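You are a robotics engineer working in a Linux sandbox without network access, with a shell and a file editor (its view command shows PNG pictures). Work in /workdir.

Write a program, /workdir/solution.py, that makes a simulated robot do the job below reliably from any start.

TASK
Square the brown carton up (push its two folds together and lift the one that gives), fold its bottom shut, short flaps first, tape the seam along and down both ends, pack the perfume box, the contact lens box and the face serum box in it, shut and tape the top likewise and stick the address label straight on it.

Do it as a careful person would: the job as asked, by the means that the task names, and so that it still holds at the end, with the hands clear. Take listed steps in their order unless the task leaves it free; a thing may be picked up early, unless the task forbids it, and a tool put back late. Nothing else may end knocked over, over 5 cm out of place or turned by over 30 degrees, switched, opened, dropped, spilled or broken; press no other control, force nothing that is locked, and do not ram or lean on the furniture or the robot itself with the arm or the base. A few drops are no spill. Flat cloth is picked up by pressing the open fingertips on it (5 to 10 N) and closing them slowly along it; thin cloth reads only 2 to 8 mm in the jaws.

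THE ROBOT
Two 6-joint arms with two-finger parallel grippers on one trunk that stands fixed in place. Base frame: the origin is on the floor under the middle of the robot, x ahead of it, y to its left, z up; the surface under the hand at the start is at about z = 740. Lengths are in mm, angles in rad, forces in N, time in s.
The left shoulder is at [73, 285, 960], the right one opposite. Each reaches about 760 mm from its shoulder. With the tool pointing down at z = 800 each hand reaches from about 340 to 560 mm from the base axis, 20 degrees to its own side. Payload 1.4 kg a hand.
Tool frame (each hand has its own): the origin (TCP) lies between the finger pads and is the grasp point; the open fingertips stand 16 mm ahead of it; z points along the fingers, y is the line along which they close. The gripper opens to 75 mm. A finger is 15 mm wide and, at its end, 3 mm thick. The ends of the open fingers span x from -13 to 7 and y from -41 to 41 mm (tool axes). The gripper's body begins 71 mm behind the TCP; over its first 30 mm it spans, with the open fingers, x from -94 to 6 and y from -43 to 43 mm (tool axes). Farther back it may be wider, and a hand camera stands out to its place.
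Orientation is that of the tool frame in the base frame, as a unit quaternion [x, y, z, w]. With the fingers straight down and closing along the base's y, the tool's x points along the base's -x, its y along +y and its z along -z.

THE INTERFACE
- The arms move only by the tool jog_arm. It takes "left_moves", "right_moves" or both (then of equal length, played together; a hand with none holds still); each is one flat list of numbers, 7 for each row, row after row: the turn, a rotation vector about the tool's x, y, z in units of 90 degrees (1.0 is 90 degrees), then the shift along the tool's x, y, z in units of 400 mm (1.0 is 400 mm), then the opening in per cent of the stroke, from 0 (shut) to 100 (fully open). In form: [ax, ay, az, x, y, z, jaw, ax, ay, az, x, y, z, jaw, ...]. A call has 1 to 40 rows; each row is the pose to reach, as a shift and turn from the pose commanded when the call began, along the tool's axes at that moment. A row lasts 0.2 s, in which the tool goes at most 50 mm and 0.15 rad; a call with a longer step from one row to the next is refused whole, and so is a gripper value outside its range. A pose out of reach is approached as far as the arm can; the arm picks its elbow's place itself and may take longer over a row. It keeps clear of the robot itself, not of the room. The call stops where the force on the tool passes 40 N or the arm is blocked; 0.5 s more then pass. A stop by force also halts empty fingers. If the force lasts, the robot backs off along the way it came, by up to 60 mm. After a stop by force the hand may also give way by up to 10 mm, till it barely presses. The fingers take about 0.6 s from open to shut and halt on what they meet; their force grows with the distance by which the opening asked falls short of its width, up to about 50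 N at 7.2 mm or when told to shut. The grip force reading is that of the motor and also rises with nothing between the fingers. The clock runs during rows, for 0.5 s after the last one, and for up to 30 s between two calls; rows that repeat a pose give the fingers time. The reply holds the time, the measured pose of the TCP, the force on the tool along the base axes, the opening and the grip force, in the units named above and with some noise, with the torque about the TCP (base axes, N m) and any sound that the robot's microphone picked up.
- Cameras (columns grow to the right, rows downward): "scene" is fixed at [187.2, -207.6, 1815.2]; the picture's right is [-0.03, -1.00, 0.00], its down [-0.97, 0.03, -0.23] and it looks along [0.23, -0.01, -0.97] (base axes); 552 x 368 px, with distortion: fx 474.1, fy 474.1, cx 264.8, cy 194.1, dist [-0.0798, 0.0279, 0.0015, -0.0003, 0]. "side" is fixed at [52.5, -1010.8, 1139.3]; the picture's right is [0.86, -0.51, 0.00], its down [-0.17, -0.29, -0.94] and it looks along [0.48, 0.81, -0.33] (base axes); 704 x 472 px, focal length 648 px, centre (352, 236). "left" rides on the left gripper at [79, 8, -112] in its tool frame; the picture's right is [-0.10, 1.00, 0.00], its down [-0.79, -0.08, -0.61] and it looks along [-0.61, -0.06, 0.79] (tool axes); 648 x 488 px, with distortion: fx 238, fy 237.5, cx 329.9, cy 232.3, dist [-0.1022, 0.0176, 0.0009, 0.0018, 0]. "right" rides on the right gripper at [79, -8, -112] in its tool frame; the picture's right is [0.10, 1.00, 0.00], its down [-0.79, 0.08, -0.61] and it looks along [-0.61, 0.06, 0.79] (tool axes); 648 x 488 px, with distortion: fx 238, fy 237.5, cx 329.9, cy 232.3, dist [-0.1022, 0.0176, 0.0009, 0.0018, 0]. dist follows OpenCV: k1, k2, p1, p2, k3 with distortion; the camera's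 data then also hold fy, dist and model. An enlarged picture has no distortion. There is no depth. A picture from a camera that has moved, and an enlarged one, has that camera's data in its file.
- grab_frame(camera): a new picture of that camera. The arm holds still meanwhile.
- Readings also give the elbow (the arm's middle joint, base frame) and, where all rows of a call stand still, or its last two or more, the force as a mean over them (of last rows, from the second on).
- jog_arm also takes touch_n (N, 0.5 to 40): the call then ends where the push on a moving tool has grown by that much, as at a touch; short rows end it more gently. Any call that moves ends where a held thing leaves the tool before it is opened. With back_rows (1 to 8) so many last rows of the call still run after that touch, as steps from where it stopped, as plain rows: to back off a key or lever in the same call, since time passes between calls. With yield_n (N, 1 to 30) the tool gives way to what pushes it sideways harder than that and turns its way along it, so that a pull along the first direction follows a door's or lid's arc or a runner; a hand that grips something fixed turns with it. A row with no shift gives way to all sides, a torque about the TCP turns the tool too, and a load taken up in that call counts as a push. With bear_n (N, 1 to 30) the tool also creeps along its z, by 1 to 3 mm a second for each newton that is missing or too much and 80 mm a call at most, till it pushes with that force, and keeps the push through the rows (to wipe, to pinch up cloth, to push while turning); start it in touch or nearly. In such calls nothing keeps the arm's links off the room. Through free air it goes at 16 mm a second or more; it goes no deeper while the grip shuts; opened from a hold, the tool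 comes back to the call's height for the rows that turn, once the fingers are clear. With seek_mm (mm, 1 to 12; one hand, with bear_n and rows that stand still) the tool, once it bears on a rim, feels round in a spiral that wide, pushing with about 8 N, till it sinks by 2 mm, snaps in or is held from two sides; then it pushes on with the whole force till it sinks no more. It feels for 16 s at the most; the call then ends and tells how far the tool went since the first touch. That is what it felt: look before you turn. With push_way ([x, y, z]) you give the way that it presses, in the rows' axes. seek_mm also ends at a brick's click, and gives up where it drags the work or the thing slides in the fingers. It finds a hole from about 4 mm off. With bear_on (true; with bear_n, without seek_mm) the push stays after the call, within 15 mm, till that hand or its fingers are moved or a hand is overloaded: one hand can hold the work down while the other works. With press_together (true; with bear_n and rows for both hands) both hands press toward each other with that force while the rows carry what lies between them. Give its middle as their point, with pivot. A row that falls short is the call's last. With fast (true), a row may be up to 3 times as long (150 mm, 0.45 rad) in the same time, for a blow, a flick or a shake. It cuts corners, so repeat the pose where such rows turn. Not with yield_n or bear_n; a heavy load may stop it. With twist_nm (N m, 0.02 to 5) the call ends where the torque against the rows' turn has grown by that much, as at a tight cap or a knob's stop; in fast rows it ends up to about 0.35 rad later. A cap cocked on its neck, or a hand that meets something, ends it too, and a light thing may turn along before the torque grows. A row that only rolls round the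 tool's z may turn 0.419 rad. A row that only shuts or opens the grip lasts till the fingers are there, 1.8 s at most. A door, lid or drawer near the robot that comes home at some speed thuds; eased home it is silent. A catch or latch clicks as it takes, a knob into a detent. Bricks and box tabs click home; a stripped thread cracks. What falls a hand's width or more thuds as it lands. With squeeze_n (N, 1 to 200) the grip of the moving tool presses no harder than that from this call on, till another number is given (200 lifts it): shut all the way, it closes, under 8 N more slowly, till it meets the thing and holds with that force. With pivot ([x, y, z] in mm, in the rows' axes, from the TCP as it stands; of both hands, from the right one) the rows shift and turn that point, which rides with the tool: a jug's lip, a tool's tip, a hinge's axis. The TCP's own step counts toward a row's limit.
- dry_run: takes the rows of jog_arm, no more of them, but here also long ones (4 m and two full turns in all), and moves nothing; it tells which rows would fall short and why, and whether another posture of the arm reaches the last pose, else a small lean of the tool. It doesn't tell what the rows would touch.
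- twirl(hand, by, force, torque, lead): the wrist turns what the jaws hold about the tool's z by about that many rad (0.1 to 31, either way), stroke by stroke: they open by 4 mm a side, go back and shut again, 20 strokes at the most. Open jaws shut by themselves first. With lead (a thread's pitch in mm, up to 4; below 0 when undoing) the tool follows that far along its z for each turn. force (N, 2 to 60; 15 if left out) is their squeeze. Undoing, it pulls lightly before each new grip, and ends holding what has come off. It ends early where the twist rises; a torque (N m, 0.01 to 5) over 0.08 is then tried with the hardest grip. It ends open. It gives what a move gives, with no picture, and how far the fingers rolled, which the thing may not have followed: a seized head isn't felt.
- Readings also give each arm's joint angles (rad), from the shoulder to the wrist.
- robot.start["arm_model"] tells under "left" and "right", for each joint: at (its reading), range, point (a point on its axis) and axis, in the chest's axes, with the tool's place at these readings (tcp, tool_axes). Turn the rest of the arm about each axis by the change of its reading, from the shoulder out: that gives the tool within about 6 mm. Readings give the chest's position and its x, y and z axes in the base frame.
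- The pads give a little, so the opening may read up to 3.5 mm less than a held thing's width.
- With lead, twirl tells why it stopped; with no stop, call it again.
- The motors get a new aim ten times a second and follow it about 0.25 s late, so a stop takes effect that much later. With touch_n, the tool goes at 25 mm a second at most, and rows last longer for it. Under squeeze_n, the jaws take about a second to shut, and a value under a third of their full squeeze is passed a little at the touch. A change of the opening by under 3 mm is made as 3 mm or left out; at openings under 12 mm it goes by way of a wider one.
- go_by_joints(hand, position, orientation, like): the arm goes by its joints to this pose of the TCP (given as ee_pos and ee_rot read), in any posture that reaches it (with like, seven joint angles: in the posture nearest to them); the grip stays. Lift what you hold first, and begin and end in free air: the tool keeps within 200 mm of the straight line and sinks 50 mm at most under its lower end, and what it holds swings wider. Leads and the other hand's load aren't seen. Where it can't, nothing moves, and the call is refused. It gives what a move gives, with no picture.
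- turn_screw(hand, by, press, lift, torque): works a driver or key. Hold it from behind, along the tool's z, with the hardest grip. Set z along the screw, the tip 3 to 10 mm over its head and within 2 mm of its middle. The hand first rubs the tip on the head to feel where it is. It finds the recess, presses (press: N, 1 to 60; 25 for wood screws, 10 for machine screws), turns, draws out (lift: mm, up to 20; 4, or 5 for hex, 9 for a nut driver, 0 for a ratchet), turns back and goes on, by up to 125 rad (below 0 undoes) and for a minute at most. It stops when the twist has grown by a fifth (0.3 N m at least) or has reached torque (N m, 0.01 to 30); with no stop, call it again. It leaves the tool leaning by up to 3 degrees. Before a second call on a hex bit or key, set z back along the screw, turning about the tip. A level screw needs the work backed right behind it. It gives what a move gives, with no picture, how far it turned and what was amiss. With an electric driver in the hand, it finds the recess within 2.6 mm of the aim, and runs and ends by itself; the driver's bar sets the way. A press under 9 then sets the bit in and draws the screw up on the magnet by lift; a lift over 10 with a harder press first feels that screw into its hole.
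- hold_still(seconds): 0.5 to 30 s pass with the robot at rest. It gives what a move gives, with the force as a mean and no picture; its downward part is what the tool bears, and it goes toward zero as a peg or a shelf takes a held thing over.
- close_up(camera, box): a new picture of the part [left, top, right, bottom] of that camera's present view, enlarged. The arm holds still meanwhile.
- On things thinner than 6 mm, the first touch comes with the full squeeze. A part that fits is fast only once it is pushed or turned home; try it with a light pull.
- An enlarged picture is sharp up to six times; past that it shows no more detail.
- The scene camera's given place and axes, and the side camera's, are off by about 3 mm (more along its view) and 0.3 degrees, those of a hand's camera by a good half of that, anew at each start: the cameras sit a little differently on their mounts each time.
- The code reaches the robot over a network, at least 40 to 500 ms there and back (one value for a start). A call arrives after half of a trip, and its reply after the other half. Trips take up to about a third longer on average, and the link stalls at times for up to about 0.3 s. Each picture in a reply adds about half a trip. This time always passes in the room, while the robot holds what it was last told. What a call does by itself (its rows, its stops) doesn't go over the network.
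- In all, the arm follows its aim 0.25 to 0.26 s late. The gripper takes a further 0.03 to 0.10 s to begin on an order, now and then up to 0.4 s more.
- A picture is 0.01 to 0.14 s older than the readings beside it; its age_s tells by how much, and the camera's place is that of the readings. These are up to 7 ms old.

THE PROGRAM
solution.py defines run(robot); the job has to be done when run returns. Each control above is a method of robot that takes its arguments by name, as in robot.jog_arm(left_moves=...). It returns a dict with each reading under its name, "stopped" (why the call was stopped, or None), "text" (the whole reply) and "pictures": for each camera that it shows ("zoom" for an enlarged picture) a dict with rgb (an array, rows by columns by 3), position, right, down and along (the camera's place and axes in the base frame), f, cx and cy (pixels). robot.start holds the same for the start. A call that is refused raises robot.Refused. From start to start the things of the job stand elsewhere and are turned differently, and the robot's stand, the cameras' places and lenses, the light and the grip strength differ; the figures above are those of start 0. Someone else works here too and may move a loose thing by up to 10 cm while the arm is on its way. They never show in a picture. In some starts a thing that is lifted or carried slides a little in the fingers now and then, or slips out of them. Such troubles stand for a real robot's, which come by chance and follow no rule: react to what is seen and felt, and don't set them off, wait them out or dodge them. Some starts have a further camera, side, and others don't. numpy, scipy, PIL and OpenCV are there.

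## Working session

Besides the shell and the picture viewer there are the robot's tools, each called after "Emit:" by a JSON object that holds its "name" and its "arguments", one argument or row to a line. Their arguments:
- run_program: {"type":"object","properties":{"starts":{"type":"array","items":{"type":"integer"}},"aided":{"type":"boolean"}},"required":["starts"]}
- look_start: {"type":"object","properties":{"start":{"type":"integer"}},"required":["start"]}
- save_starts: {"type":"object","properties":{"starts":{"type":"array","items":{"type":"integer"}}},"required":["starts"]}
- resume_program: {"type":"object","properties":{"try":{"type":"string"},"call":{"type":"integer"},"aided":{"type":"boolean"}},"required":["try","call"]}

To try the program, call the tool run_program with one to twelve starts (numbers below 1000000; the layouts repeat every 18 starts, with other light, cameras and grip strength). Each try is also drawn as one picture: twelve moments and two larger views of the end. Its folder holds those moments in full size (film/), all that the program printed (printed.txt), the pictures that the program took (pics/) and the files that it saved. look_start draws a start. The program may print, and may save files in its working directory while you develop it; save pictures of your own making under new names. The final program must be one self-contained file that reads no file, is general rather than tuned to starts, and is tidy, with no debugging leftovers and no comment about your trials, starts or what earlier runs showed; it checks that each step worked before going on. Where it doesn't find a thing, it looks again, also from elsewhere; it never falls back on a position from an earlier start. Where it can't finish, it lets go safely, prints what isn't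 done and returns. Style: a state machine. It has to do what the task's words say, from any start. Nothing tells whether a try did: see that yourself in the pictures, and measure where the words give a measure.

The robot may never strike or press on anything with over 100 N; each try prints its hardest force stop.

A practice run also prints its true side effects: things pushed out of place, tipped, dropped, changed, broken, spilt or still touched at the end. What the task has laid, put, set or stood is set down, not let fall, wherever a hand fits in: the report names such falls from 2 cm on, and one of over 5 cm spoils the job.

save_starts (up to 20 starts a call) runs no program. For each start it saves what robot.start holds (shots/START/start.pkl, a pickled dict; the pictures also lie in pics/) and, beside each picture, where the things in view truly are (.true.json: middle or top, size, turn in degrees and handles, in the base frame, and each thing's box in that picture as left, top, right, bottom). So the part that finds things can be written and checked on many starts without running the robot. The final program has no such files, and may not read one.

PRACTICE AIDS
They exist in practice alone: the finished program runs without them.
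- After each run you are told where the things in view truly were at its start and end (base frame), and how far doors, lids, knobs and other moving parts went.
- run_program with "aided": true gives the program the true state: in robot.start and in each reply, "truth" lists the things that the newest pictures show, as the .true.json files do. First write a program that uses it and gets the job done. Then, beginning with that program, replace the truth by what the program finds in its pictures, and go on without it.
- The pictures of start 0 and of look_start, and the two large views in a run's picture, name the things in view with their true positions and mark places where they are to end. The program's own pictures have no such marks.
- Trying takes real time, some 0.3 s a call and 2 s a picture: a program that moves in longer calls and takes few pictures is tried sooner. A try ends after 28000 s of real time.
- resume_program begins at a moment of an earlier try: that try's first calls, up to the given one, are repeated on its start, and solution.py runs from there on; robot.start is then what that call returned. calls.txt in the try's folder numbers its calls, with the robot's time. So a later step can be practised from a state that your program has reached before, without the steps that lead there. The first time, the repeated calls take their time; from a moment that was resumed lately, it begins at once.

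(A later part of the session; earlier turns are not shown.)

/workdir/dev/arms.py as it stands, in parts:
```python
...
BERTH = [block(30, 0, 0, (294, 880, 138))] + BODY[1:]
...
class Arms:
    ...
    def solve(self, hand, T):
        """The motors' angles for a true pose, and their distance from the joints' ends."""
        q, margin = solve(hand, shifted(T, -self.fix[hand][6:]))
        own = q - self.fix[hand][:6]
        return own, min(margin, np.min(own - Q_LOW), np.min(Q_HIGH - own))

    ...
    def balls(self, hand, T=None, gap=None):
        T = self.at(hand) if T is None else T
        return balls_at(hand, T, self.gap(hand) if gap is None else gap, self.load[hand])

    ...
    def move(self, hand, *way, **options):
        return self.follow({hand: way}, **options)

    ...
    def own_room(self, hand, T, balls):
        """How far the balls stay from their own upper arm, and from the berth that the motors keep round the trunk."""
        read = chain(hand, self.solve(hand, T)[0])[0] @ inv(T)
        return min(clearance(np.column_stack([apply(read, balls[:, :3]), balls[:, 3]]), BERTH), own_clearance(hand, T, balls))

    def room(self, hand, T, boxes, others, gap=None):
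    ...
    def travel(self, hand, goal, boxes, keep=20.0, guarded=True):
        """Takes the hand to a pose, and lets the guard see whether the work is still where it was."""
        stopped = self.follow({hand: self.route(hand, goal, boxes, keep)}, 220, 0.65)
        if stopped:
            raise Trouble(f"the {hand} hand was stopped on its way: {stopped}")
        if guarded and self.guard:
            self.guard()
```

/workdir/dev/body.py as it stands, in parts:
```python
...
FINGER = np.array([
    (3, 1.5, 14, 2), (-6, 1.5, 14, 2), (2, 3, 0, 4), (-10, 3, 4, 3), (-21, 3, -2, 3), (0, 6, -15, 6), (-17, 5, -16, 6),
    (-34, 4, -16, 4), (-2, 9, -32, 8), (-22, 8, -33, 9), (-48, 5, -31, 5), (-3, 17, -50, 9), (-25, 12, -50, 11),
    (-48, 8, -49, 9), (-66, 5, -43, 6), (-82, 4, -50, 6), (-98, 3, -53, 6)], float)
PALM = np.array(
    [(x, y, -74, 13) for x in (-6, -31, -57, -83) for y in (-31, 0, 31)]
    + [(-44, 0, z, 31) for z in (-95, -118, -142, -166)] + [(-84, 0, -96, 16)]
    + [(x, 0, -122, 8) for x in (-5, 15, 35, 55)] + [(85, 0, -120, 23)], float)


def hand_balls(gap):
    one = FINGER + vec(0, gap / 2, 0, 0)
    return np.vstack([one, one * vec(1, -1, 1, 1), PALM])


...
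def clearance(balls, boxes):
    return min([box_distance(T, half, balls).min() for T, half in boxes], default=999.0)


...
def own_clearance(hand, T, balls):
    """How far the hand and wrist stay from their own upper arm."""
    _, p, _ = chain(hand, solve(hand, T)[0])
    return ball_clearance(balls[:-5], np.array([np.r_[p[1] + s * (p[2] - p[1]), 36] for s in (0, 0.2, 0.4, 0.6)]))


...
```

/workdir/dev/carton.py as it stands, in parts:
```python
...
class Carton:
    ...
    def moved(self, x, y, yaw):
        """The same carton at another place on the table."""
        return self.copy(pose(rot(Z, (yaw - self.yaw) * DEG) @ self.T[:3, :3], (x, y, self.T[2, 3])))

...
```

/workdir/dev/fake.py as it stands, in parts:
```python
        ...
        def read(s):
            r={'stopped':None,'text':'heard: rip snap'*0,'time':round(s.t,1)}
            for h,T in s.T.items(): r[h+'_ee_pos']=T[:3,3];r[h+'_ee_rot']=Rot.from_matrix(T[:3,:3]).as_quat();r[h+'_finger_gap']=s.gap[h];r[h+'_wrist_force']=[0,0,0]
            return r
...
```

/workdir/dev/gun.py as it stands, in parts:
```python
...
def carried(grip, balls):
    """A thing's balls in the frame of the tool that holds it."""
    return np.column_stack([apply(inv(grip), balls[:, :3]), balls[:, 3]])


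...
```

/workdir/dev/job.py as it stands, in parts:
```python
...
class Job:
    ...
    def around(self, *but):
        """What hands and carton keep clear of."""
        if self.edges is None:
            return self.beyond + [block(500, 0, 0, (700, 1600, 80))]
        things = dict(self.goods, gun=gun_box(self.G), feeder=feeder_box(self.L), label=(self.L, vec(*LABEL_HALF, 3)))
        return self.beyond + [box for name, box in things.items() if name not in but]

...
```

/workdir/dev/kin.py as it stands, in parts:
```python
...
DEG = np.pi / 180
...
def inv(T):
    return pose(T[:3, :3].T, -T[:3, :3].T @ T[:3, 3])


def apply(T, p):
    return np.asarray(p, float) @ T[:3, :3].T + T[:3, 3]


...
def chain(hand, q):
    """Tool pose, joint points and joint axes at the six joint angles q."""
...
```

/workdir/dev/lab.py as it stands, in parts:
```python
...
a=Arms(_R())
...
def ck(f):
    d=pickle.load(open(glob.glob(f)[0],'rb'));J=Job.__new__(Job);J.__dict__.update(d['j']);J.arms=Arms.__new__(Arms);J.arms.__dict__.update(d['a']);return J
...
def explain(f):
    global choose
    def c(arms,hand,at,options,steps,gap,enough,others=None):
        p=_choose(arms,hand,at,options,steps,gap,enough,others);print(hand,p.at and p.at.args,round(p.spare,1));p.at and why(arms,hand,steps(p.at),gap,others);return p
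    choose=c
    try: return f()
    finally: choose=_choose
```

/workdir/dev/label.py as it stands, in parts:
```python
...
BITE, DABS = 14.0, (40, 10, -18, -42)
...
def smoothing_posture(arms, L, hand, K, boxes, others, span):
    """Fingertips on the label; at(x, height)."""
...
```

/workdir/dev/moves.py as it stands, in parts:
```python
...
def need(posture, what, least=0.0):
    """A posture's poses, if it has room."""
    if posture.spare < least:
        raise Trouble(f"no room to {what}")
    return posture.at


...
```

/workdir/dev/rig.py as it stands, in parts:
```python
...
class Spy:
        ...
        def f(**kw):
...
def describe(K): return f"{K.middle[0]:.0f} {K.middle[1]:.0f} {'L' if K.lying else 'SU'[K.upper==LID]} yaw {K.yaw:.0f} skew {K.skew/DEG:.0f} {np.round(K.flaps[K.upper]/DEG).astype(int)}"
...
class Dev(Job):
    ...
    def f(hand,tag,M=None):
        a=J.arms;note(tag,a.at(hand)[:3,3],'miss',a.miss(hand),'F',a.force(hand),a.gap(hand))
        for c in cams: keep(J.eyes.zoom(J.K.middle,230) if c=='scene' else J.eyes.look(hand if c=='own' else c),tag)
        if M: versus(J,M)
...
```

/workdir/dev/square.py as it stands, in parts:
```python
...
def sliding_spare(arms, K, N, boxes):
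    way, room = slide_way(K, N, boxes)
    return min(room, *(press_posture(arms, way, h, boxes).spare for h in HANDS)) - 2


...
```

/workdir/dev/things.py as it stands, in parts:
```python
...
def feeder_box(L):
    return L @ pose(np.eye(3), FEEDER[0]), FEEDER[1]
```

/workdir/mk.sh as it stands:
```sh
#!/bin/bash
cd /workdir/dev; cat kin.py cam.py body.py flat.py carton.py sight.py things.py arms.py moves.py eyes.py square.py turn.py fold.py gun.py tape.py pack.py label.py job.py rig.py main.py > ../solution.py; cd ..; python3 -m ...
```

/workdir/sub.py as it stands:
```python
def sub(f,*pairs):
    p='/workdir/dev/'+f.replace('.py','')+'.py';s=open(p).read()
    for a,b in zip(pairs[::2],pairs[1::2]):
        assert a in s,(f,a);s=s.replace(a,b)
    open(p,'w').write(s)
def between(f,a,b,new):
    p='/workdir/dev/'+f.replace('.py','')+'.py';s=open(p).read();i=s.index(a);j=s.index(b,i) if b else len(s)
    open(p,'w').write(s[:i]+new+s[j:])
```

```bash
cd /workdir; cat dev/moves.py dev/label.py dev/fake.py dev/rig.py dev/lab.py
```

```text
# ---------------------------------------------------------------- choosing postures

Posture = namedtuple("Posture", "spare at")


def choices(*ranges):
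    """All combinations, those of early entries first."""
    indices = sorted(product(*(range(len(r)) for r in ranges)), key=sum)
    return [tuple(r[i] for r, i in zip(ranges, index)) for index in indices]


def score(arms, hand, steps, gap, others, enough, beat):
    """The least of reach margin (in half degrees) and clearance (mm) over steps: (pose, boxes to avoid, boxes the tip may touch)."""
    worst = enough
    for T, _, _ in steps:
        worst = min(worst, arms.solve(hand, T)[1] / DEG * 2 - 6)
        if worst <= beat:
            return worst
    for T, avoid, touch in steps:
        balls = arms.balls(hand, T, gap)
        depth = (balls[:, :3] - T[:3, 3]) @ T[:3, 2] + balls[:, 3]
        hind = balls[(depth < -12) | (np.arange(len(balls)) >= 2 * len(FINGER))]
        worst = min(worst, clearance(balls, avoid), clearance(hind, touch + [TOP]), arms.own_room(hand, T, balls))
        if others is not None:
            worst = min(worst, ball_clearance(balls, others) - 10)
        if worst <= beat:
            break
    return worst


def choose(arms, hand, at, options, steps, gap, enough, others=None):
    """Of the postures at(option, ...), the first whose steps have enough room, else the one with most."""
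    top = Posture(-np.inf, None)
    for option in options:
        posture = partial(at, option)
        spare = score(arms, hand, steps(posture), gap, others, enough, top.spare)
        if spare > top.spare:
            top = Posture(spare, posture)
        if spare >= enough:
            break
    return top


def need(posture, what, least=0.0):
    """A posture's poses, if it has room."""
    if posture.spare < least:
        raise Trouble(f"no room to {what}")
    return posture.at


def leaning(away, lean, x):
    """Tool axes pointing down, the hand leaning by so many degrees toward a level direction."""
    return frame(-Z * np.cos(lean * DEG) - away * np.sin(lean * DEG), x)


def carton_room(K, boxes):
    """How far the carton stays from the boxes."""
    points = np.vstack([apply(T, RIM[::2] * half) for T, half in K.panels()])
    return clearance(np.column_stack([points, np.full(len(points), BOARD / 2)]), boxes + BODY)


def bearing(arms, hand, T, force):
    """The aim for T, taken to the height that the fingertips have now, at which they exert that force."""
    return arms.exerting(hand, shifted(T, arms.miss(hand, T)[2] * Z), (TIP, force))


def touch_down(arms, goals, force):
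    """Lowers the fingertips till they bear on something with that force."""
    for _ in range(8):
        before = [arms.at(h)[2, 3] for h in goals]
        arms.follow({h: [bearing(arms, h, T, -force * Z)] for h, T in goals.items()}, 30)
        if max(z - arms.at(h)[2, 3] for z, h in zip(before, goals)) < 0.3:
            return
    raise Trouble("the fingertips met nothing")

# ---------------------------------------------------------------- the address label

BITE, DABS = 14.0, (40, 10, -18, -42)
# The pinch's way down, as (back, height), on which the drooping end touches first and then stays.
LAYING = ((-27, 90), (-27, 62), (-17, 48), (-9, 34), (-4, 20), (-2, 10), (-2, 5))
HANGING_LABEL = np.array([(x, 0, z, 22) for x in (-15, 15) for z in (35, 60, 85)], float)


def pinching_label(L, pitch, flip, back=0, up=0):
    """The fingers over and under the label's end, pointing down by pitch."""
    R = frame(L[:3, 0] * np.cos(pitch * DEG) - Z * np.sin(pitch * DEG), flip * L[:3, 1])
    return placed(R, apply(L, (BITE - LABEL_HALF[0] - back, 0, up)))


def label_place(K, hand):
    """Where the label belongs: along the seam, on the near flap, its pinched end toward the hand."""
    return pose(frame(Z, -SIDE[hand] * K.left), K.middle - 36 * K.far + HALF[1] * Z)


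def smoothing_posture(arms, L, hand, K, boxes, others, span):
    """Fingertips on the label; at(x, height)."""
    own = SIDE[hand] * K.left

    def at(option, x, up=0):
        lean, pitch, flip = option
        R = rot(K.left, -pitch * DEG) @ leaning(own, lean, flip * own)
        return placed(R, apply(L, (x, 0, up)), (5 if flip > 0 else -8, 0, 16))

    return choose(arms, hand, at, choices((35, 25, 45, 15), (0,), (1, -1)),
                  lambda at: [(at(x, up), boxes, []) for x in span for up in (30, 0)], 40, 12, others)


def label_posture(arms, L, K, hand, boxes):
    """The pinch that peels the label off its feeder and lays it on the carton; at(label, back, height)."""
    P = label_place(K, hand)

    def at(option, label, back=0, up=0):
        return pinching_label(label, *option, back, up)

    def steps(at):
        return ([(at(L, *stop), boxes + K.panels(), [feeder_box(L)]) for stop in ((45, 0), (0, 0), (0, 120))]
                + [(at(P, *stop), boxes + [feeder_box(L)], K.panels()) for stop in (LAYING[0], LAYING[-1], (40, 10))])

    return choose(arms, hand, at, choices((30, 38, 22), (1, -1)), steps, 26, 6)


def labelling_spare(arms, L, K, hand, boxes):
    pinch, P = label_posture(arms, L, K, hand, boxes), label_place(K, hand)
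    if pinch.spare < -10:
        return pinch.spare
    others = arms.balls(hand, pinch.at(P, *LAYING[-1]), 0)
    return min(pinch.spare - 1, smoothing_posture(arms, P, OTHER[hand], K, boxes + [feeder_box(L)], others, DABS[:2]).spare - 4,
               smoothing_posture(arms, P, OTHER[hand], K, boxes + [feeder_box(L)], None, DABS[2:]).spare - 4)


def peel(arms, eyes, hand, at, L, boxes):
    """Pinches the label's free end and lifts it off its feeder."""
    arms.grip(hand, 26, squeeze_n=200)
    arms.travel(hand, at(L, 45), boxes, keep=12)
    arms.move(hand, at(L, 8), speed=40)
    arms.settle({hand: at(L, 8)})
    arms.shift(hand, 8 * L[:3, 0], speed=40)
    arms.grip(hand, 0)
    note("label", arms.gap(hand))
    arms.move(hand, at(L, 0, 45), speed=30)
    arms.move(hand, at(L, 0, 120), speed=60)
    arms.load[hand] = HANGING_LABEL
    keep(eyes.look(hand), "held")


def lay_label(arms, hand, at, K, boxes):
    """Lays the pinched label down; the other hand presses it on, before and after the pinch lets go."""
    P, other, around = label_place(K, hand), OTHER[hand], boxes + K.panels()
    way = [at(P, *stop) for stop in LAYING]
    arms.travel(hand, way[0], around, keep=20)
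    arms.settle({hand: way[0]})
    arms.load[hand], trim = None, arms.aim(hand) @ inv(way[0])
    arms.move(hand, *[trim @ T for T in way[1:]], speed=30)

    def dab(on, x, stay=False):
        arms.move(other, on(x, 12), on(x, 1), speed=40)
        touch_down(arms, {other: on(x)}, 7)
        if not stay:
            arms.move(other, on(x, 1), on(x, 12), speed=40)

    on = need(smoothing_posture(arms, P, other, K, boxes, arms.balls(hand), DABS[:2]), "press the label on")
    arms.grip(other, 36)
    arms.travel(other, on(DABS[0], 30), around, keep=12, guarded=False)
    dab(on, DABS[0])
    dab(on, DABS[1], stay=True)
    arms.shift(hand, 4 * Z, jaws={hand: 16})
    arms.rest()
    arms.shift(hand, -40 * P[:3, 0], speed=30)
    arms.shift(hand, 50 * Z)
    arms.travel(hand, PARK[hand], around, guarded=False)
    arms.move(other, on(DABS[1], 1), on(DABS[1], 12), speed=40)
    on = need(smoothing_posture(arms, P, other, K, boxes, None, DABS[2:]), "press the label on")
    for x in DABS[2:]:
        dab(on, x)
    arms.move(other, on(DABS[-1], 40))


def label_slant(view, K, hand):
    """By how many degrees the label on the carton is askew, or None if the picture shows none there."""
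    (a, b), P = LABEL_HALF, label_place(K, hand)
    solid = cv2.morphologyEx(view.grey, cv2.MORPH_CLOSE, np.ones((7, 7), np.uint8))
    L, share = fit_label(view, P, solid, ((-a, -b), (a, -b), (a, b), (-a, b), (-a, -b)))
    note("label on", difference(P, L)[3:], share); keep(view, "label")
    return apart(P, L)[1] / DEG if share > 0.4 else None
#!/usr/bin/env python3
"""fake.py layouts...: the whole job on an ideal kinematic robot; perception is stubbed."""
import sys,os
from multiprocessing import Pool
def one(i):
    os.system(f'rm -rf /tmp/fake{i}');os.makedirs(f'/tmp/fake{i}',exist_ok=True);os.chdir(f'/tmp/fake{i}')
    G={'__name__':'sol_'};exec(compile(open('/workdir/solution.py').read(),'solution.py','exec'),G);globals().update(G)
    import json
    T={t['name']:t for f in glob.glob(f'/workdir/shots/{i}/pics/*.true.json') for t in json.load(open(f))['things']}
    S=pickle.load(open(f'/workdir/shots/{i}/start.pkl','rb'));v=View(S['pictures']['scene'])
    N=('front','right','back','left');names=['brown carton']+[f'brown carton {n} wall' for n in N[1:]]+[f'brown carton {n} {w} flap' for w in('bottom','top') for n in N]
    A,B=(np.array(x,float) for x in zip(*[(b[0][:3,3],T[k]['centre']) for b,k in zip(opened(np.eye(4)).panels(),names) if k in T]))
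    a0,b0=A-A.mean(0),B-B.mean(0);yaw=np.arctan2((a0[:,0]*b0[:,1]-a0[:,1]*b0[:,0]).sum(),(a0[:,:2]*b0[:,:2]).sum());R=rot(Z,yaw);C=pose(R,(*(B.mean(0)-R@A.mean(0))[:2],TABLE))
    guns={9:(481,-605,8),13:(440,-480,15),14:(430,-500,0),17:(476,-691,12),16:(464,-441,30)}
    class Fake:
        class Refused(Exception): pass
        start=S
        def read(s):
            r={'stopped':None,'text':'heard: rip snap'*0,'time':round(s.t,1)}
            for h,T in s.T.items(): r[h+'_ee_pos']=T[:3,3];r[h+'_ee_rot']=Rot.from_matrix(T[:3,:3]).as_quat();r[h+'_finger_gap']=s.gap[h];r[h+'_wrist_force']=[0,0,0]
            return r
        def jog_arm(s,**k):
            for h in s.T:
                if h+'_moves' in k:
                    rows=np.reshape(k[h+'_moves'],(-1,7));T0=last=s.T[h]
                    for r in rows:
                        T=T0@pose(Rot.from_rotvec(r[:3]*np.pi/2).as_matrix(),r[3:6]*400);d,an=apart(T,last);last=T;assert d<=50 and an<=.15,(d,an)
                    s.T[h]=T;q=k.get('squeeze_n',200);s.gap[h]=max(rows[-1,6]*.75,2*s.job.goods[s.job.good_held[0]][1][1] if q==8 else 2 if q<200 else 0)
            s.t+=.2*len(rows)+.7;return s.read()
        def hold_still(s,seconds): s.t+=seconds;return s.read()
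    edges=table_edges(v);G['table_edges']=lambda v:edges;G['HANDLE_GAP']=(-1,80);G['fit_gun']=lambda v,g,*a:(g,1);G['fit_grip']=lambda v,g,*a:(g,1);G['fit_good']=lambda v,n,b:(b,1)
    G['seam_taped']=G['tail_taped']=G['label_slant']=lambda *a:1;G['shows']=lambda v,m,p:(float(p[:,0].min()>edges[0] and p[:,1].max()<edges[1]),1);G['keep']=lambda *a:0;G['bare_table']=lambda v:0
    G['packed']=lambda *a:list(GOODS)[:len(J.inside)+1]
    Eyes.look=Eyes.zoom=lambda *a:v;Arms.heard=property(lambda s:'rip snap',lambda s,x:0)
    ex=Arms.exerting
    def exerting(s,h,T,*p):
        f=sys._getframe()
        while f:
            if f.f_code.co_name=='choose' or f.f_code.co_name.endswith('_spare'): return ex(s,h,T,*p)
            f=f.f_back
        if s.solve(h,ex(s,h,T,*p))[1]<0: raise Trouble('loaded aim out of reach')
        return T
    Arms.exerting=exerting;Taper.reach=lambda s,*a:s.lead(*a[:3])
    class Off(Dev):
        def see(s,*a,**k): s.park();return Sight.__new__(Sight)
        def guard(s): pass
        def shot(s,t): pass
        def see_flat(s): s.park();s.K=s.K or opened(C)
        def calibrate(s): return s.survey
        def see_gun(s):
            s.park()
            if s.G is None: s.G=pose(rot(Z,guns[i][2]*DEG+1e-9),(*guns[i][:2],TABLE)) if i in guns else guess_gun(v)
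        def see_label(s): t=T['address label'];s.L=pose(rot(Z,(t['yaw']+90)*DEG+1e-9),t['centre'])
        def see_good(s,n): s.park();t=T[n];s.goods.setdefault(n,(pose(rot(Z,t['yaw']*DEG),t['centre']),GOODS[n][1]/2))
        def recover(s,*a): return None
    Sight.view=v
    nd=G['need']
    def need_(p,what,least=0.):
        if p.spare<least: log('!! need',what,round(p.spare),p.at and p.at.args)
        return nd(p,what,least)
    G['need']=need_
    F=Fake();J=F.job=Off(F);F.T={h:J.arms.sent[h].copy() for h in HANDS};F.gap={h:75 for h in HANDS};F.t=0
    try: J.run()
    except Exception: log('!!',traceback.format_exc()[-600:])
    L=open('log.txt').read().split('\n')
    if os.environ.get('V'): return '\n'.join(l for l in L if not l.startswith(('  . fold','  . roller','  . swing','  . long','  . short')))
    return f'{i} cpu {time.process_time():.0f} sim {F.t:.0f} '+' | '.join(l.replace('  . ','') for l in L if l.startswith('!!') or l.startswith(('  . place','  . gun goal','  . aside')) and float(l.split()[-1])<0)
with Pool(min(os.cpu_count(),9),maxtasksperchild=1) as p:
    for r in p.imap(one,[int(x) for x in sys.argv[1:]] or range(18)): print(r,flush=True)

# ---- development only
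import pickle, time, os, glob, sys, types, traceback
np.set_printoptions(precision=1,suppress=True,linewidth=200)
_m=types.ModuleType("sol");sys.modules["sol"]=_m
for _c in(View,Carton): setattr(_m,_c.__name__,_c);_c.__module__="sol"
_log=open('log.txt','w')
def log(*a): print(*a,file=_log,flush=True)
def note(*a): log('  .',*[round(float(x),2 if abs(x)<1.01 else 1) if isinstance(x,(float,np.floating)) else np.array(x) if isinstance(x,tuple) else x for x in a])
class Spy:
    def __init__(s,r): s.r=r;s.n=0;s.start=r.start;s.truth=r.start.get('truth',[]);s.Refused=r.Refused;s.t=0
    def __getattr__(s,k):
        def f(**kw):
            s.n+=1
            r=getattr(s.r,k)(**kw)
            if r.get('truth'): s.truth=r['truth']
            s.t=r.get('time',s.t)
            if k in('jog_arm','hold_still','go_by_joints'):
                for l in r['text'].split('\n'):
                    if l.strip() and not l.startswith(('stops so far','left_','right_','time','chest','left joints','right joints')): log(f'  .{l[7:]}' if l.startswith('heard') else f'   TEXT[{s.n}] {l[:200]}')
            return r
        return f
_k=[0]
def keep(view,name):
    _k[0]+=1
    im=(view.rgb if hasattr(view,'rgb') else view)[:,:,::-1].copy();cv2.putText(im,f'{_k[0]} {name}',(5,22),0,.7,(0,255,255),2)
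    cv2.imwrite(f'v{_k[0]:03d}_{name}.png',im)
def describe(K): return f"{K.middle[0]:.0f} {K.middle[1]:.0f} {'L' if K.lying else 'SU'[K.upper==LID]} yaw {K.yaw:.0f} skew {K.skew/DEG:.0f} {np.round(K.flaps[K.upper]/DEG).astype(int)}"
def drawn(v,K):
    im=v.rgb.copy()
    for T,half in K.panels()[4:]:
        for p in v.project(apply(T,RIM[::3]*half)): cv2.circle(im,(int(p[0]+.5),int(p[1]+.5)),1,(0,255,0),-1)
    return im
STATES='find_flat calibrate survey clear_table lay_ready square stand_up fold_shorts fold_longs tape check_tape turn_over pack peel_label stick_label tidy'.split()
class Dev(Job):
    def __init__(s,robot,stop=None,resume=None):
        s.stop,s.first=stop,'find_flat'
        if not resume:
            super().__init__(Spy(robot));s.side=View(robot.start['pictures']['side']) if 'side' in robot.start['pictures'] else None;return
        d=pickle.load(open(glob.glob(f'/workdir/runs/{resume[0]}/*_{resume[1]}.ck')[0],'rb'));r=Spy(robot);r.n=d['n']
        s.__dict__.update(d['j']);s.robot=r;s.stop,s.first=stop,d['state']
        s.arms=Arms.__new__(Arms);s.arms.__dict__.update(d['a']);s.arms.robot=r;s.arms.guard=s.guard if s.edges is not None else None
        s.eyes=Eyes.__new__(Eyes);s.eyes.__dict__.update(d['e']);s.eyes.robot=r;s.eyes.arms=s.arms
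    def ck(s,name):
        cut=lambda o:{k:v for k,v in o.__dict__.items() if k not in('robot','arms','eyes','guard')}
        if not s.label_held: pickle.dump(dict(a=cut(s.arms),e=cut(s.eyes),j=cut(s),n=s.robot.n,state=name),open(f'{name}_{s.robot.n}.ck','wb'))
    def run(s):
        state=getattr(s,s.first);n=-1
        while state:
            name=state.__name__
            if s.robot.n!=n: s.ck(name);log(f'{name} n={s.robot.n} t={s.robot.t:.0f} cpu={time.process_time():.0f}')
            n=s.robot.n
            if name==s.stop: s.ck(name);return
            try: state=state()
            except (Trouble,s.robot.Refused) as t:
                log('!!',name,t,[f.name for f in traceback.extract_tb(t.__traceback__)][2:],s.robot.n);s.counts['shots']+=1;s.counts['shots']<3 and s.shot('trouble');state=None if s.stop else s.recover(state,t)
        log('END',s.robot.t,s.undone());s.shot('end')
    def shot(s,tag):
        p=s.K.middle if s.K else vec(400,-100,760);keep(s.eyes.zoom(p,260),tag)
        if s.side:
            c=s.side.project(p);k=200*s.side.f[0]/np.linalg.norm(s.side.T[:3,3]-p);w,h=s.side.size
            keep(s.robot.close_up(camera='side',box=[int(x) for x in(max(0,c[0]-k*1.5),max(0,c[1]-k),min(w,c[0]+k*1.5),min(h,c[1]+k))])['pictures']['zoom']['rgb'],tag)
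    def see(s,*a,**k):
        S=super().see(*a,**k);keep(drawn(S.view,s.K),'see');pickle.dump(((S.view.rgb,S.view.f,S.view.c,S.view.T,S.view.white),s.K),open(f'see{_k[0]:03d}.pkl','wb'))
        T={t['name'].replace('brown carton','c'):t for t in s.robot.truth}
        if T: log('    true',' '.join(sorted(f"{''.join(w[0] for w in k.split()[1:3])}={t['now']:.0f}" for k,t in T.items() if 'now' in t)))
        return S
SNAP=None
def film(J,cams=('scene',)):
    global SNAP
    def f(hand,tag,M=None):
        a=J.arms;note(tag,a.at(hand)[:3,3],'miss',a.miss(hand),'F',a.force(hand),a.gap(hand))
        for c in cams: keep(J.eyes.zoom(J.K.middle,230) if c=='scene' else J.eyes.look(hand if c=='own' else c),tag)
        if M: versus(J,M)
    SNAP=f;return J
def versus(J,M):
    N=('front','right','back','left');names=['brown carton']+[f'brown carton {n} wall' for n in N[1:]]+[f'brown carton {n} {w} flap' for w in('bottom','top') for n in N]
    T={t['name']:t for t in J.robot.truth}
    log('     ',*[f"{''.join(w[0] for w in k.split()[2:4]) or 'fw'}{np.round(np.array(T[k]['centre'])-b[0][:3,3]).astype(int)}" for b,k in zip(M.panels(),names) if k in T])
"""offline: all modules, ideal arms"""
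import os,sys,types,numpy as np
os.makedirs('/tmp/fake',exist_ok=True);_d=os.getcwd();os.chdir('/tmp/fake')
_src=open('/workdir/solution.py').read()
exec(compile(_src,'solution.py','exec'),globals());os.chdir(_d)
import pickle,json,glob
class _R: start=pickle.load(open('/workdir/shots/8/start.pkl','rb'))
a=Arms(_R())
def truth(i):
    T={}
    for f in glob.glob(f'/workdir/shots/{i}/pics/*.true.json'):
        for t in json.load(open(f))['things']: T[t['name']]=t
    return T
def seen(f):
    (rgb,fo,c,T,white),K=pickle.load(open(f,'rb'))
    v=View(dict(rgb=rgb,f=fo[0],fy=fo[1],cx=c[0]+.5,cy=c[1]+.5),T,white)
    return Sight(v,np.zeros(rgb.shape[:2],bool)),K
def tile(ims,n,w=500):
    ims=[cv2.resize(i if i.ndim==3 else np.dstack([i]*3),(w,w*3//4),interpolation=cv2.INTER_AREA) for i in ims]
    ims+=[np.zeros_like(ims[0])]*(-len(ims)%n)
    cv2.imwrite('/tmp/a.png',np.vstack([np.hstack(ims[i:i+n]) for i in range(0,len(ims),n)])[:,:,::-1])
def ck(f):
    d=pickle.load(open(glob.glob(f)[0],'rb'));J=Job.__new__(Job);J.__dict__.update(d['j']);J.arms=Arms.__new__(Arms);J.arms.__dict__.update(d['a']);return J
def why(arms,hand,steps,gap,others=None):
    for n,(T,avoid,touch) in enumerate(steps):
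        q,m=arms.solve(hand,T);b=arms.balls(hand,T,gap);depth=(b[:,:3]-T[:3,3])@T[:3,2]+b[:,3];hind=(depth<-12)|(np.arange(len(b))>=2*len(FINGER))
        def w(bs,bx):
            if not bx: return '-'
            D=np.array([box_distance(*x,bs) for x in bx]);i,j=np.unravel_index(D.argmin(),D.shape);return f'{D.min():.0f}(box{i},ball{j})'
        print(' ',n,f'reach {m/DEG*2-6:.0f} j{np.minimum(q-Q_LOW,Q_HIGH-q).argmin()}','avoid',w(b,avoid),'touch',w(b[hind],touch+[TOP]),f'own {arms.own_room(hand,T,b):.0f}','' if others is None else round(ball_clearance(b,others)-10))
_choose=choose
def explain(f):
    global choose
    def c(arms,hand,at,options,steps,gap,enough,others=None):
        p=_choose(arms,hand,at,options,steps,gap,enough,others);print(hand,p.at and p.at.args,round(p.spare,1));p.at and why(arms,hand,steps(p.at),gap,others);return p
    choose=c
    try: return f()
    finally: choose=_choose
```

```bash
cd /workdir; cat dev/square.py dev/gun.py
```

```text
# ---------------------------------------------------------------- sliding the flat carton and squaring it up

FLAT_SKEW, FLAT_TOP, SLACK = 2.0, 10.0, 7.0
PRESS_AT, FOLD_AT = {LEFT: -80.0, RIGHT: 90.0}, {LEFT: -109.0, RIGHT: 264.0}
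# The left fingers are shut. The right ones are a little open: the outer one pushes and the inner one stays over the fold.
FOLD_GAP = {LEFT: 0.0, RIGHT: 20.0}
EDGE = {LEFT: vec(-1.5, -3, 16), RIGHT: vec(-1.5, -FOLD_GAP[RIGHT] / 2, 16)}


def opened(C, skew=FLAT_SKEW):
    """The flat carton at C, with its walls raised to so many degrees."""
    K = Carton(C, skew * DEG)
    return K.copy(C @ pose(np.eye(3), BOARD / 2 * Z - K.wall(0)[0]))


def flat_frame(K):
    """The frame of the flat carton that a lying one came from."""
    return K.T @ pose(np.eye(3), K.wall(0)[0] - BOARD / 2 * Z)


def over_flat(C, hand, pitch, lean):
    return C[:3, :3] @ down(90, pitch, -SIDE[hand] * lean)


def slide_way(K, N, boxes):
    """The flat's poses on the way from K to N that has most room, and that room."""
    A, B = flat_frame(K), flat_frame(N)
    corners = [blend(A, B, 0.5)] + [pose(M[:3, :3], (P[0, 3], Q[1, 3], TABLE)) for M in (A, B) for P, Q in ((A, B), (B, A))]
    ways = [[blend(P, Q, s) for P, Q in ((A, via), (via, B)) for s in (0.25, 0.5, 0.75, 1)] for via in corners]
    rooms = [min(10, *(carton_room(opened(C), boxes) for C in way[1:])) for way in ways]
    return [A] + ways[int(np.argmax(rooms))], max(rooms)


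def press_posture(arms, way, hand, boxes):
    """Shut fingertips on top of the flat; at(flat, height)."""

    def at(option, C, up=0):
        pitch, lean, near, inset = option
        return placed(over_flat(C, hand, pitch, lean), apply(C, (PRESS_AT[hand] + inset, -near, FLAT_TOP + up)))

    def steps(at):
        return [(at(C, up), boxes, []) for C, up in ((way[0], 45), (way[0], 0), (way[4], 0), (way[-1], 0), (way[-1], 45))]

    return choose(arms, hand, at, choices((0, 10, 20), (18, 26), (0, 35, -35), (0, 30, 55)), steps, 0, 10)


def sliding_spare(arms, K, N, boxes):
    way, room = slide_way(K, N, boxes)
    return min(room, *(press_posture(arms, way, h, boxes).spare for h in HANDS)) - 2


def slide(arms, K, N, boxes):
    """Drags the flat carton over the table under the fingertips of both hands, which lead it by their slack."""
    way, _ = slide_way(K, N, boxes)
    at = {h: need(press_posture(arms, way, h, boxes), "slide the carton") for h in HANDS}
    for hand in HANDS:
        arms.grip(hand, 0, squeeze_n=200)
        arms.travel(hand, at[hand](way[0], 45), boxes + K.panels(), keep=12)
    arms.follow({h: [at[h](way[0], 3)] for h in HANDS}, 60)
    touch_down(arms, {h: at[h](way[0]) for h in HANDS}, 8)
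    drags = {h: np.zeros(3) for h in HANDS}
    for n in [*range(1, 9), 8, 8, 8]:
        aims = {}
        for hand in HANDS:
            T = at[hand](way[n])
            travel = (T - at[hand](way[max(n - 3, 0)]))[:3, 3]
            T = shifted(T, travel * min(2, SLACK / (np.linalg.norm(travel) + 1e-6)))
            drags[hand] = 0.5 * drags[hand] - 0.4 * arms.miss(hand, T) * (1, 1, 0)
            drags[hand] *= min(1, 6 / (np.linalg.norm(drags[hand]) + 1e-6))
            aims[hand] = [bearing(arms, hand, T, drags[hand] - 8 * Z)]
        arms.follow(aims, 60)
    note("slid", *[arms.miss(h, at[h](way[-1])) for h in HANDS])
    arms.follow({h: [arms.at(h), shifted(arms.at(h), 45 * Z)] for h in HANDS}, 50)


def fold_place(skew):
    """Where the right fold is, in the flat's frame, and the way out to it from the hinge of the wall that carries it."""
    out = vec(np.cos(skew * DEG), 0, np.sin(skew * DEG))
    return vec(LONG / 2, -20, BOARD) + WIDE * out, out


def edge_posture(arms, C, hand, boxes):
    """A fingertip with its inner edge at a point in the flat's frame; at(point, lean)."""

    def at(option, point, lean=30):
        pitch, growth = option
        R = over_flat(C, hand, pitch + growth * np.clip((point[2] - 60) / 90 + max(105 - point[0], 0) / 100, 0, 1), lean)
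        return placed(R, apply(C, point), EDGE[hand])

    def steps(at):
        start = vec(FOLD_AT[hand], -20, 6)
        later = [at(fold_place(a)[0]) for a in (45, 90, 135)] if hand == RIGHT else [at(start + d, 42) for d in (0, vec(-40, 0, 40))]
        loaded = arms.exerting(hand, at(start), (TIP, 24 * SIDE[hand] * C[:3, 0]))
        return [(T, boxes, []) for T in (at(start + 45 * Z), at(start), *later)] + [(shifted(loaded, 25 * Z), [], [])]

    return choose(arms, hand, at, choices((0, 8, 15), (0, 12, 24) if hand == RIGHT else (0,)), steps, FOLD_GAP[hand], 12)


def squaring_spare(arms, K, boxes):
    C = flat_frame(K)
    spare = [edge_posture(arms, C, h, boxes).spare - 4 for h in HANDS]
    return min(spare + [carton_room(opened(C, a), boxes) - 8 for a in (FLAT_SKEW, 90, 135)])


class Squarer:
    """Pushes the two folds together, the left hand standing on the table as a stop, and lifts the right one.

    Heights are reckoned from where the right fingertips touch the table.
    """

    def __init__(self, arms, K, boxes):
        self.arms, self.K, self.C, self.boxes = arms, K, flat_frame(K), boxes
        self.at = {h: need(edge_posture(arms, self.C, h, boxes), "square the carton") for h in HANDS}
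        self.zero, self.trim, self.stop = np.zeros(3), 0.0, True

    def tip(self, hand):
        return apply(inv(self.C) @ self.arms.at(hand), EDGE[hand])

    def fold(self):
        """The right fingertips' distance from the hinge, and the wall's angle that this place means."""
        d = self.tip(RIGHT) - self.zero - (fold_place(0)[0] - WIDE * X)
        return np.hypot(d[0], d[2]), np.arctan2(d[2], d[0]) / DEG

    def lead(self, point, force, speed=40):
        """Aims the right fingertips at a point, with a force in the flat's axes; the left ones push back."""
        arms, R = self.arms, self.C[:3, :3]
        aims = {RIGHT: [arms.exerting(RIGHT, self.at[RIGHT](point + self.trim * Z), (EDGE[RIGHT], R @ force))]}
        if self.stop:
            here, lean = self.tip(LEFT), np.interp(point[0], (110, 190), (42, 30))
            aims[LEFT] = [arms.exerting(LEFT, self.at[LEFT]((here[0], -20, here[2]), lean), (EDGE[LEFT], R @ vec(-force[0], 0, -8)))]
        if arms.follow(aims, speed):
            raise Trouble("the folds wouldn't give")

    def swing(self, skew, push, lift):
        """Takes the fold along its arc, pushing toward the hinge."""
        point, out = fold_place(skew)
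        self.lead(point + self.zero + (self.fold()[0] - WIDE) * out, lift * np.cross(out, Y) - push * out)
        if skew in (35, 95, 136): note("fold", skew, self.fold(), self.arms.force(RIGHT) @ self.C[:3, :3])

    def set_hands(self):
        arms, starts = self.arms, {h: vec(FOLD_AT[h], -20, 7) for h in HANDS}
        for hand, point in starts.items():
            arms.grip(hand, FOLD_GAP[hand], squeeze_n=200)
            arms.travel(hand, self.at[hand](point + 45 * Z), self.boxes + self.K.panels(), keep=12)
        goals = {h: self.at[h](point) for h, point in starts.items()}
        arms.follow({h: [T] for h, T in goals.items()}, 50)
        arms.settle(goals, 1.5)
        touch_down(arms, goals, 6)
        self.zero[2] = self.tip(RIGHT)[2] - 1.5
        note("touch", self.tip(LEFT), self.tip(RIGHT))
        if max(abs(self.zero[2]), abs(self.tip(LEFT)[2] - 3)) > 8:
            raise Trouble("the fingertips didn't find the table beside the folds")

    def crack(self, height, push):
        """Pushes the folds together with the right fingertips at that height, and lifts. Tells whether the walls rose."""
        level = self.zero[2] + height
        self.lead(vec(FOLD_AT[RIGHT], -20, level + 2), np.zeros(3))
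        for force in (0, 0, 1.5, 3, 3, 3, 3):
            self.lead(vec(self.tip(RIGHT)[0] if force else FOLD_AT[RIGHT] - 2, -20, level), -force * X)
            self.trim += 0.7 * np.clip(level - self.tip(RIGHT)[2], -2, 2)
        for force in (7, 12, push, push):
            self.lead(vec(self.tip(RIGHT)[0], -20, level), -force * X)
        self.trim, self.zero[0] = 0.0, self.tip(RIGHT)[0] - (LONG / 2 + WIDE)
        note("pushed", height, push, self.tip(LEFT), self.tip(RIGHT), self.arms.gap(RIGHT))
        for skew in (5, 9, 14, 20, 27, 35):
            self.swing(skew, push, 0.6)
        if 135 < self.fold()[0] < 157:
            return True
        for skew in (24, 12, 3):
            self.swing(skew, 5, 0)
        return False

    def square(self):
        arms = self.arms
        self.set_hands()
        if not any(self.crack(*attempt) for attempt in ((9.3, 19), (10.6, 23), (8.2, 23))):
            raise Trouble("neither fold gave")
        for skew, push in ((42, 14), (50, 10), (59, 8), (68, 8), (77, 8), (86, 9), (95, 10)):
            self.swing(skew, push, 1.5)
        self.stop, here = False, self.tip(LEFT)
        arms.move(LEFT, *[self.at[LEFT](here + vec(-u, 0, z), 42) for u, z in ((0, 1), (15, 6), (50, 40))], speed=60)
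        arms.travel(LEFT, PARK[LEFT], self.boxes + opened(self.C, 98).panels(), guarded=False)
        for skew, push in ((103, 8), (111, 6), (119, 5), (127, 4), (133, 4), (136, 4)):
            self.swing(skew, push, 2)
        arms.rest(8)
        for skew in (130, 120, 110, 100):
            self.swing(skew, 3, 0)
        arms.shift(RIGHT, 45 * Z, speed=40)

# ---------------------------------------------------------------- the tape gun

# The gun's frame: origin on the table under its middle as it lies on its side, x toward its nose, z along the roll's axis.
ROLL, ROLLER, BLADE, GUN_WEIGHT = vec(36, 7, 54), vec(142, -52, 28), vec(131, -27, 28), (vec(30, 0, 26), 5.5)
HANDLE, HANDLE_GAP, CORE, ROLL_RIM = (vec(-92, -20, 29), vec(63, 10.5, 13.5)), (15, 30), 36.2, 54.6
GUN_BALLS = np.array([(36 + 30 * np.cos(a), 7 + 30 * np.sin(a), z, 24) for a in np.arange(8) * np.pi / 4 for z in (20, 38)]
                     + [(x, -20, 29, 15) for x in (-140, -115, -90, -65, -40)] + [(100, -22, z, 14) for z in (12, 42)], float)
TAPING_GRIP = pose(frame(vec(np.sin(17 * DEG), 0, -np.cos(17 * DEG)), X), (-52, -20, 24))


def guess_gun(view):
    red, amber = view.mask(RED), view.mask(AMBER)
    parts = [(red, disc(36, 7, 34), 0.4), (red, oblong(-145, -40, -28, -12), 0.4), (amber, disc(36, 7, 54), 0.4)]
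    G, value = Plan(view, TABLE + 45, 3.0, (200, -900), (850, -150)).match(parts, np.arange(-90, 91, 5) * DEG)
    return G if value > 0.6 else None


def fit_gun(view, G, reaches=(14, 7, 4)):
    """The pose of the gun that lies on the table, and the share of its edges that were found."""
    edges = joined_edges(ring_edges(ROLL, CORE), box_edges(*HANDLE, apply(inv(G), view.T[:3, 3])))
    x, share, _ = fit_edges(view, edges, view.tint(RED), lambda x: inv(slid(G, x)) @ view.T, (1, 1, 0.01), reaches, 0.08)
    return slid(G, x), share


def fit_grip(view, grip, lifted):
    """The tool's pose in the frame of the gun that it holds, and the share of the roll's edges that were found.

    On the table the gun lies level; once lifted it may turn and slide between the pads.
    """
    free = (np.eye(6) * vec(0, 0.01, 0, 1, 1, 1))[[1, 3, 4, 5] if lifted else [3, 4, 5]]
    core = ring_edges(ROLL, CORE)
    for edges, reaches in ((core, (30, 16, 8)), (joined_edges(core, ring_edges(ROLL, ROLL_RIM)), (8, 4, 3))):
        x, share, _ = fit_edges(view, edges, view.tint(RED), lambda x: nudged(grip, x @ free) @ view.mount,
                                np.ones(len(free)), reaches, 0.1)
        grip = nudged(grip, x @ free)
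    return grip, share


def carried(grip, balls):
    """A thing's balls in the frame of the tool that holds it."""
    return np.column_stack([apply(inv(grip), balls[:, :3]), balls[:, 3]])


def gun_box(G):
    return G @ pose(np.eye(3), (0, 0, 29)), vec(155, 64, 29)


def holding_gun(arms, G, grip):
    """The aim at which the right hand holds the gun at G."""
    return arms.exerting(RIGHT, G @ grip, (apply(inv(grip), GUN_WEIGHT[0]), GUN_WEIGHT[1] * Z))


def check_grip(arms, eyes, grip):
    """How the gun sits in the hand now."""
    if not HANDLE_GAP[0] < arms.gap(RIGHT) < HANDLE_GAP[1]:
        arms.load[RIGHT] = None
        raise Trouble("the tape gun has left the hand")
    seen, share = fit_grip(eyes.look(RIGHT), grip, True)
    grip = seen if share > 0.2 else grip
    arms.load[RIGHT] = carried(grip, GUN_BALLS)
    return grip


def grasp_gun(arms, eyes, G, grip, boxes):
    """Shuts the fingers on the handle. Returns where the gun lies and how it sits in the hand."""
    arms.grip(RIGHT, 55, squeeze_n=200)
    arms.travel(RIGHT, shifted(G @ grip, 70 * Z), boxes + [gun_box(G)], keep=15, guarded=False)
    G, share = fit_gun(eyes.look(RIGHT), G, (24, 12, 6, 3))
    note("gun", G[:2, 3], share)
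    if share < 0.35:
        raise Trouble("the tape gun isn't where it was")
    arms.move(RIGHT, G @ grip, speed=60)
    arms.settle({RIGHT: G @ grip})
    arms.grip(RIGHT, 0)
    arms.rest()
    if not HANDLE_GAP[0] < arms.gap(RIGHT) < HANDLE_GAP[1]:
        raise Trouble("the fingers missed the tape gun's handle")
    return G, fit_grip(eyes.look(RIGHT), grip, False)[0]


def take_gun(arms, eyes, G, boxes):
    """Lifts the gun for taping. Returns where it lay and how it sits in the hand."""
    G, grip = grasp_gun(arms, eyes, G, TAPING_GRIP, boxes)
    arms.load[RIGHT] = carried(grip, GUN_BALLS)
    for heights in ((0, 25), (90,)):
        arms.move(RIGHT, *[holding_gun(arms, shifted(G, up * Z), grip) for up in heights], speed=50)
        grip = check_grip(arms, eyes, grip)
    note("grip", difference(TAPING_GRIP, grip) / vec(DEG, DEG, DEG, 1, 1, 1))
    return G, grip


def gun_spare(arms, G, boxes):
    """The room that the right hand has in lifting the gun from there for taping."""
    steps = [(holding_gun(arms, shifted(G, up * Z), TAPING_GRIP), boxes, []) for up in (0, 90)]
    return score(arms, RIGHT, steps, 55, None, 20, -np.inf) - 4


def shove_posture(arms, G, goal, boxes):
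    """A grip on the handle with which the gun can be moved from G to the goal; at(gun, height)."""

    def at(option, gun, up=0):
        flip, lean, x = option
        return shifted(gun, up * Z) @ pose(frame(vec(np.sin(lean * DEG), 0, -np.cos(lean * DEG)), flip * X), (x, -20, 27))

    options = (-1, 25, -58), (1, 17, -52), (-1, 35, -58), (-1, 15, -66), (1, 5, -60), (-1, 45, -58), (1, 28, -52), (-1, 53, -58)
    return choose(arms, RIGHT, at, options, lambda at: [(at(gun, up), boxes, []) for gun in (G, goal) for up in (0, 70)], 55, 8)


def shove_gun(arms, eyes, G, goal, boxes):
    """Moves the gun a short way, just clear of the table. Returns where it lay."""
    at = need(shove_posture(arms, G, goal, boxes), "move the tape gun")
    G, grip = grasp_gun(arms, eyes, G, at(np.eye(4)), boxes)
    arms.move(RIGHT, *[holding_gun(arms, shifted(blend(G, goal, s), 4 * Z), grip) for s in (0, 0.5, 1)], speed=40, spin=0.3)
    arms.move(RIGHT, goal @ grip, speed=20)
    arms.grip(RIGHT, 50)
    arms.shift(RIGHT, 70 * Z, speed=60)
    return G


def put_gun(arms, eyes, G, grip, boxes):
    """Lays the gun on its side at G."""
    arms.travel(RIGHT, holding_gun(arms, shifted(G, 45 * Z), grip), boxes, keep=15, guarded=False)
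    grip = check_grip(arms, eyes, grip)
    arms.move(RIGHT, holding_gun(arms, shifted(G, 3 * Z), grip), speed=50)
    arms.move(RIGHT, G @ grip, speed=20)
    arms.grip(RIGHT, 50)
    arms.load[RIGHT] = None
    arms.shift(RIGHT, 70 * Z, speed=60)
```

```bash
cd /workdir; cat > /tmp/e.py <<'E'
from sub import *
sub('arms','''        read = chain(hand, self.solve(hand, T)[0])[0] @ inv(T)
        return min(clearance(np.column_stack([apply(read, balls[:, :3]), balls[:, 3]]), BERTH), own_clearance(hand, T, balls))
''','''        read = carried(T @ inv(chain(hand, self.solve(hand, T)[0])[0]), balls)
        read[CAMERA_BALL, 3] -= 11
        return min(clearance(read, BERTH), own_clearance(hand, T, balls))
''')
sub('gun','''def carried(grip, balls):
    """A thing's balls in the frame of the tool that holds it."""
    return np.column_stack([apply(inv(grip), balls[:, :3]), balls[:, 3]])


''','')
sub('body','''def hand_balls(gap):''','''def carried(T, balls):
    """The balls in the frame T."""
    return np.column_stack([apply(inv(T), balls[:, :3]), balls[:, 3]])


def hand_balls(gap):''',''' + [(85, 0, -120, 23)], float)
''',''' + [(85, 0, -120, 23)], float)
CAMERA_BALL = 2 * len(FINGER) + len(PALM) - 1
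''')
sub('label','''    arms.move(other, on(DABS[1], 1), on(DABS[1], 12), speed=40)
    on = need(smoothing_posture(arms, P, other, K, boxes, None, DABS[2:]), "press the label on")
''','''    arms.move(other, on(DABS[1], 1), on(DABS[1], 30), speed=40)
    on = need(smoothing_posture(arms, P, other, K, boxes, None, DABS[2:]), "press the label on")
    arms.travel(other, on(DABS[2], 30), around, keep=12, guarded=False)
''')
E
PYTHONPATH=. python3 /tmp/e.py; ./mk.sh; time OMP_NUM_THREADS=1 python3 dev/fake.py
```

```text
0 cpu 55 sim 1287 place 320 -275 L yaw 0 skew 2 [0 0 0 0] -2.8 | place 320 -275 L yaw 0 skew 2 [0 0 0 0] -2.8 | place 320 -185 S yaw 4 skew 85 [0 0 0 0] -5.6 | place 370 -245 L yaw 0 skew 90 [0 0 0 0] -3.4 | place 310 -30 U yaw -30 skew 90 [0 0 0 0] -0.26 | aside face serum box [235. 170.] -2.0
1 cpu 27 sim 1192 aside face serum box [385. 305.] -1.4 | aside face serum box [385. 305.] -1.8
2 cpu 15 sim 1140 
3 cpu 18 sim 1158 
4 cpu 22 sim 1121 
5 cpu 10 sim 28 place 380 -240 L yaw 16 skew 2 [0 0 0 0] -1.0 | !! need slide the carton -4 ((20, 26, 35, 55),) | !! lay_ready no room to slide the carton ['slide', 'need_', 'need'] 12
6 cpu 17 sim 1082 aside contact lens box [330. 215.] -0.8
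7 cpu 24 sim 1156 
8 cpu 19 sim 1075 
9 cpu 38 sim 1239 place 320 -160 S yaw -8 skew 85 [0 0 0 0] -0.72 | place 330 -110 U yaw -30 skew 90 [0 0 0 0] -11.2 | aside face serum box [440. 170.] -1.2
10 cpu 23 sim 1137 
11 cpu 32 sim 1120 
12 cpu 21 sim 1143 
13 cpu 17 sim 1180 
14 cpu 19 sim 1170 
15 cpu 19 sim 1174 
16 cpu 19 sim 1156 
17 cpu 34 sim 1170 place 310 -30 U yaw -22 skew 90 [0 0 0 0] -1.9
real	3m52.350s
user	7m2.666s
sys	0m6.476s
```

```bash
cd /workdir; cat > /tmp/x.py <<'E'
exec(open('/workdir/dev/lab.py').read())
for i in (0,5,9,17):
    J=ck(f'/tmp/fake{i}/lay_ready_*.ck'); print(i,describe(J.K),'edges',np.round(J.edges),'feeder',feeder_box(J.L)[0][:3,3],feeder_box(J.L)[1],round(np.arctan2(J.L[1,0],J.L[0,0])/DEG),'gun',J.G[:2,3], {n[:4]:b[0][:2,3].round() for n,b in J.goods.items()})
J=ck('/tmp/fake5/lay_ready_*.ck');K=J.K;N=K.moved(380,-240,16)
explain(lambda: sliding_spare(J.arms,K,N,J.around()))
E
python3 /tmp/x.py; python3 - <<'E'
import cv2,numpy as np
ims=[cv2.imread(f'/workdir/shots/{i}/pics/'+[f for f in sorted(__import__('os').listdir(f'/workdir/shots/{i}/pics')) if f.endswith('scene.png')][0]) for i in (0,5,9,17)]
ims=[cv2.resize(i,(552,368)) for i in ims]
cv2.imwrite('/tmp/a.png',np.vstack([np.hstack(ims[:2]),np.hstack(ims[2:])]))
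E
```

```text
0 320 -275 L yaw 0 skew 2 [0 0 0 0] edges [156. 334.] feeder [538.2 -74.3 777.5] [60.  59.  37.5] 19 gun [ 431. -640.] {'face': array([253., 154.]), 'cont': array([385., 170.]), 'perf': array([330., 260.])}Traceback (most recent call last):
  File "/tmp/x.py", line 3, in <module>
    J=ck(f'/tmp/fake{i}/lay_ready_*.ck'); print(i,describe(J.K),'edges',np.round(J.edges),'feeder',feeder_box(J.L)[0][:3,3],feeder_box(J.L)[1],round(np.arctan2(J.L[1,0],J.L[0,0])/DEG),'gun',J.G[:2,3], {n[:4]:b[0][:2,3].round() for n,b in J.goods.items()})
  File "<string>", line 23, in ck
IndexError: list index out of range
```

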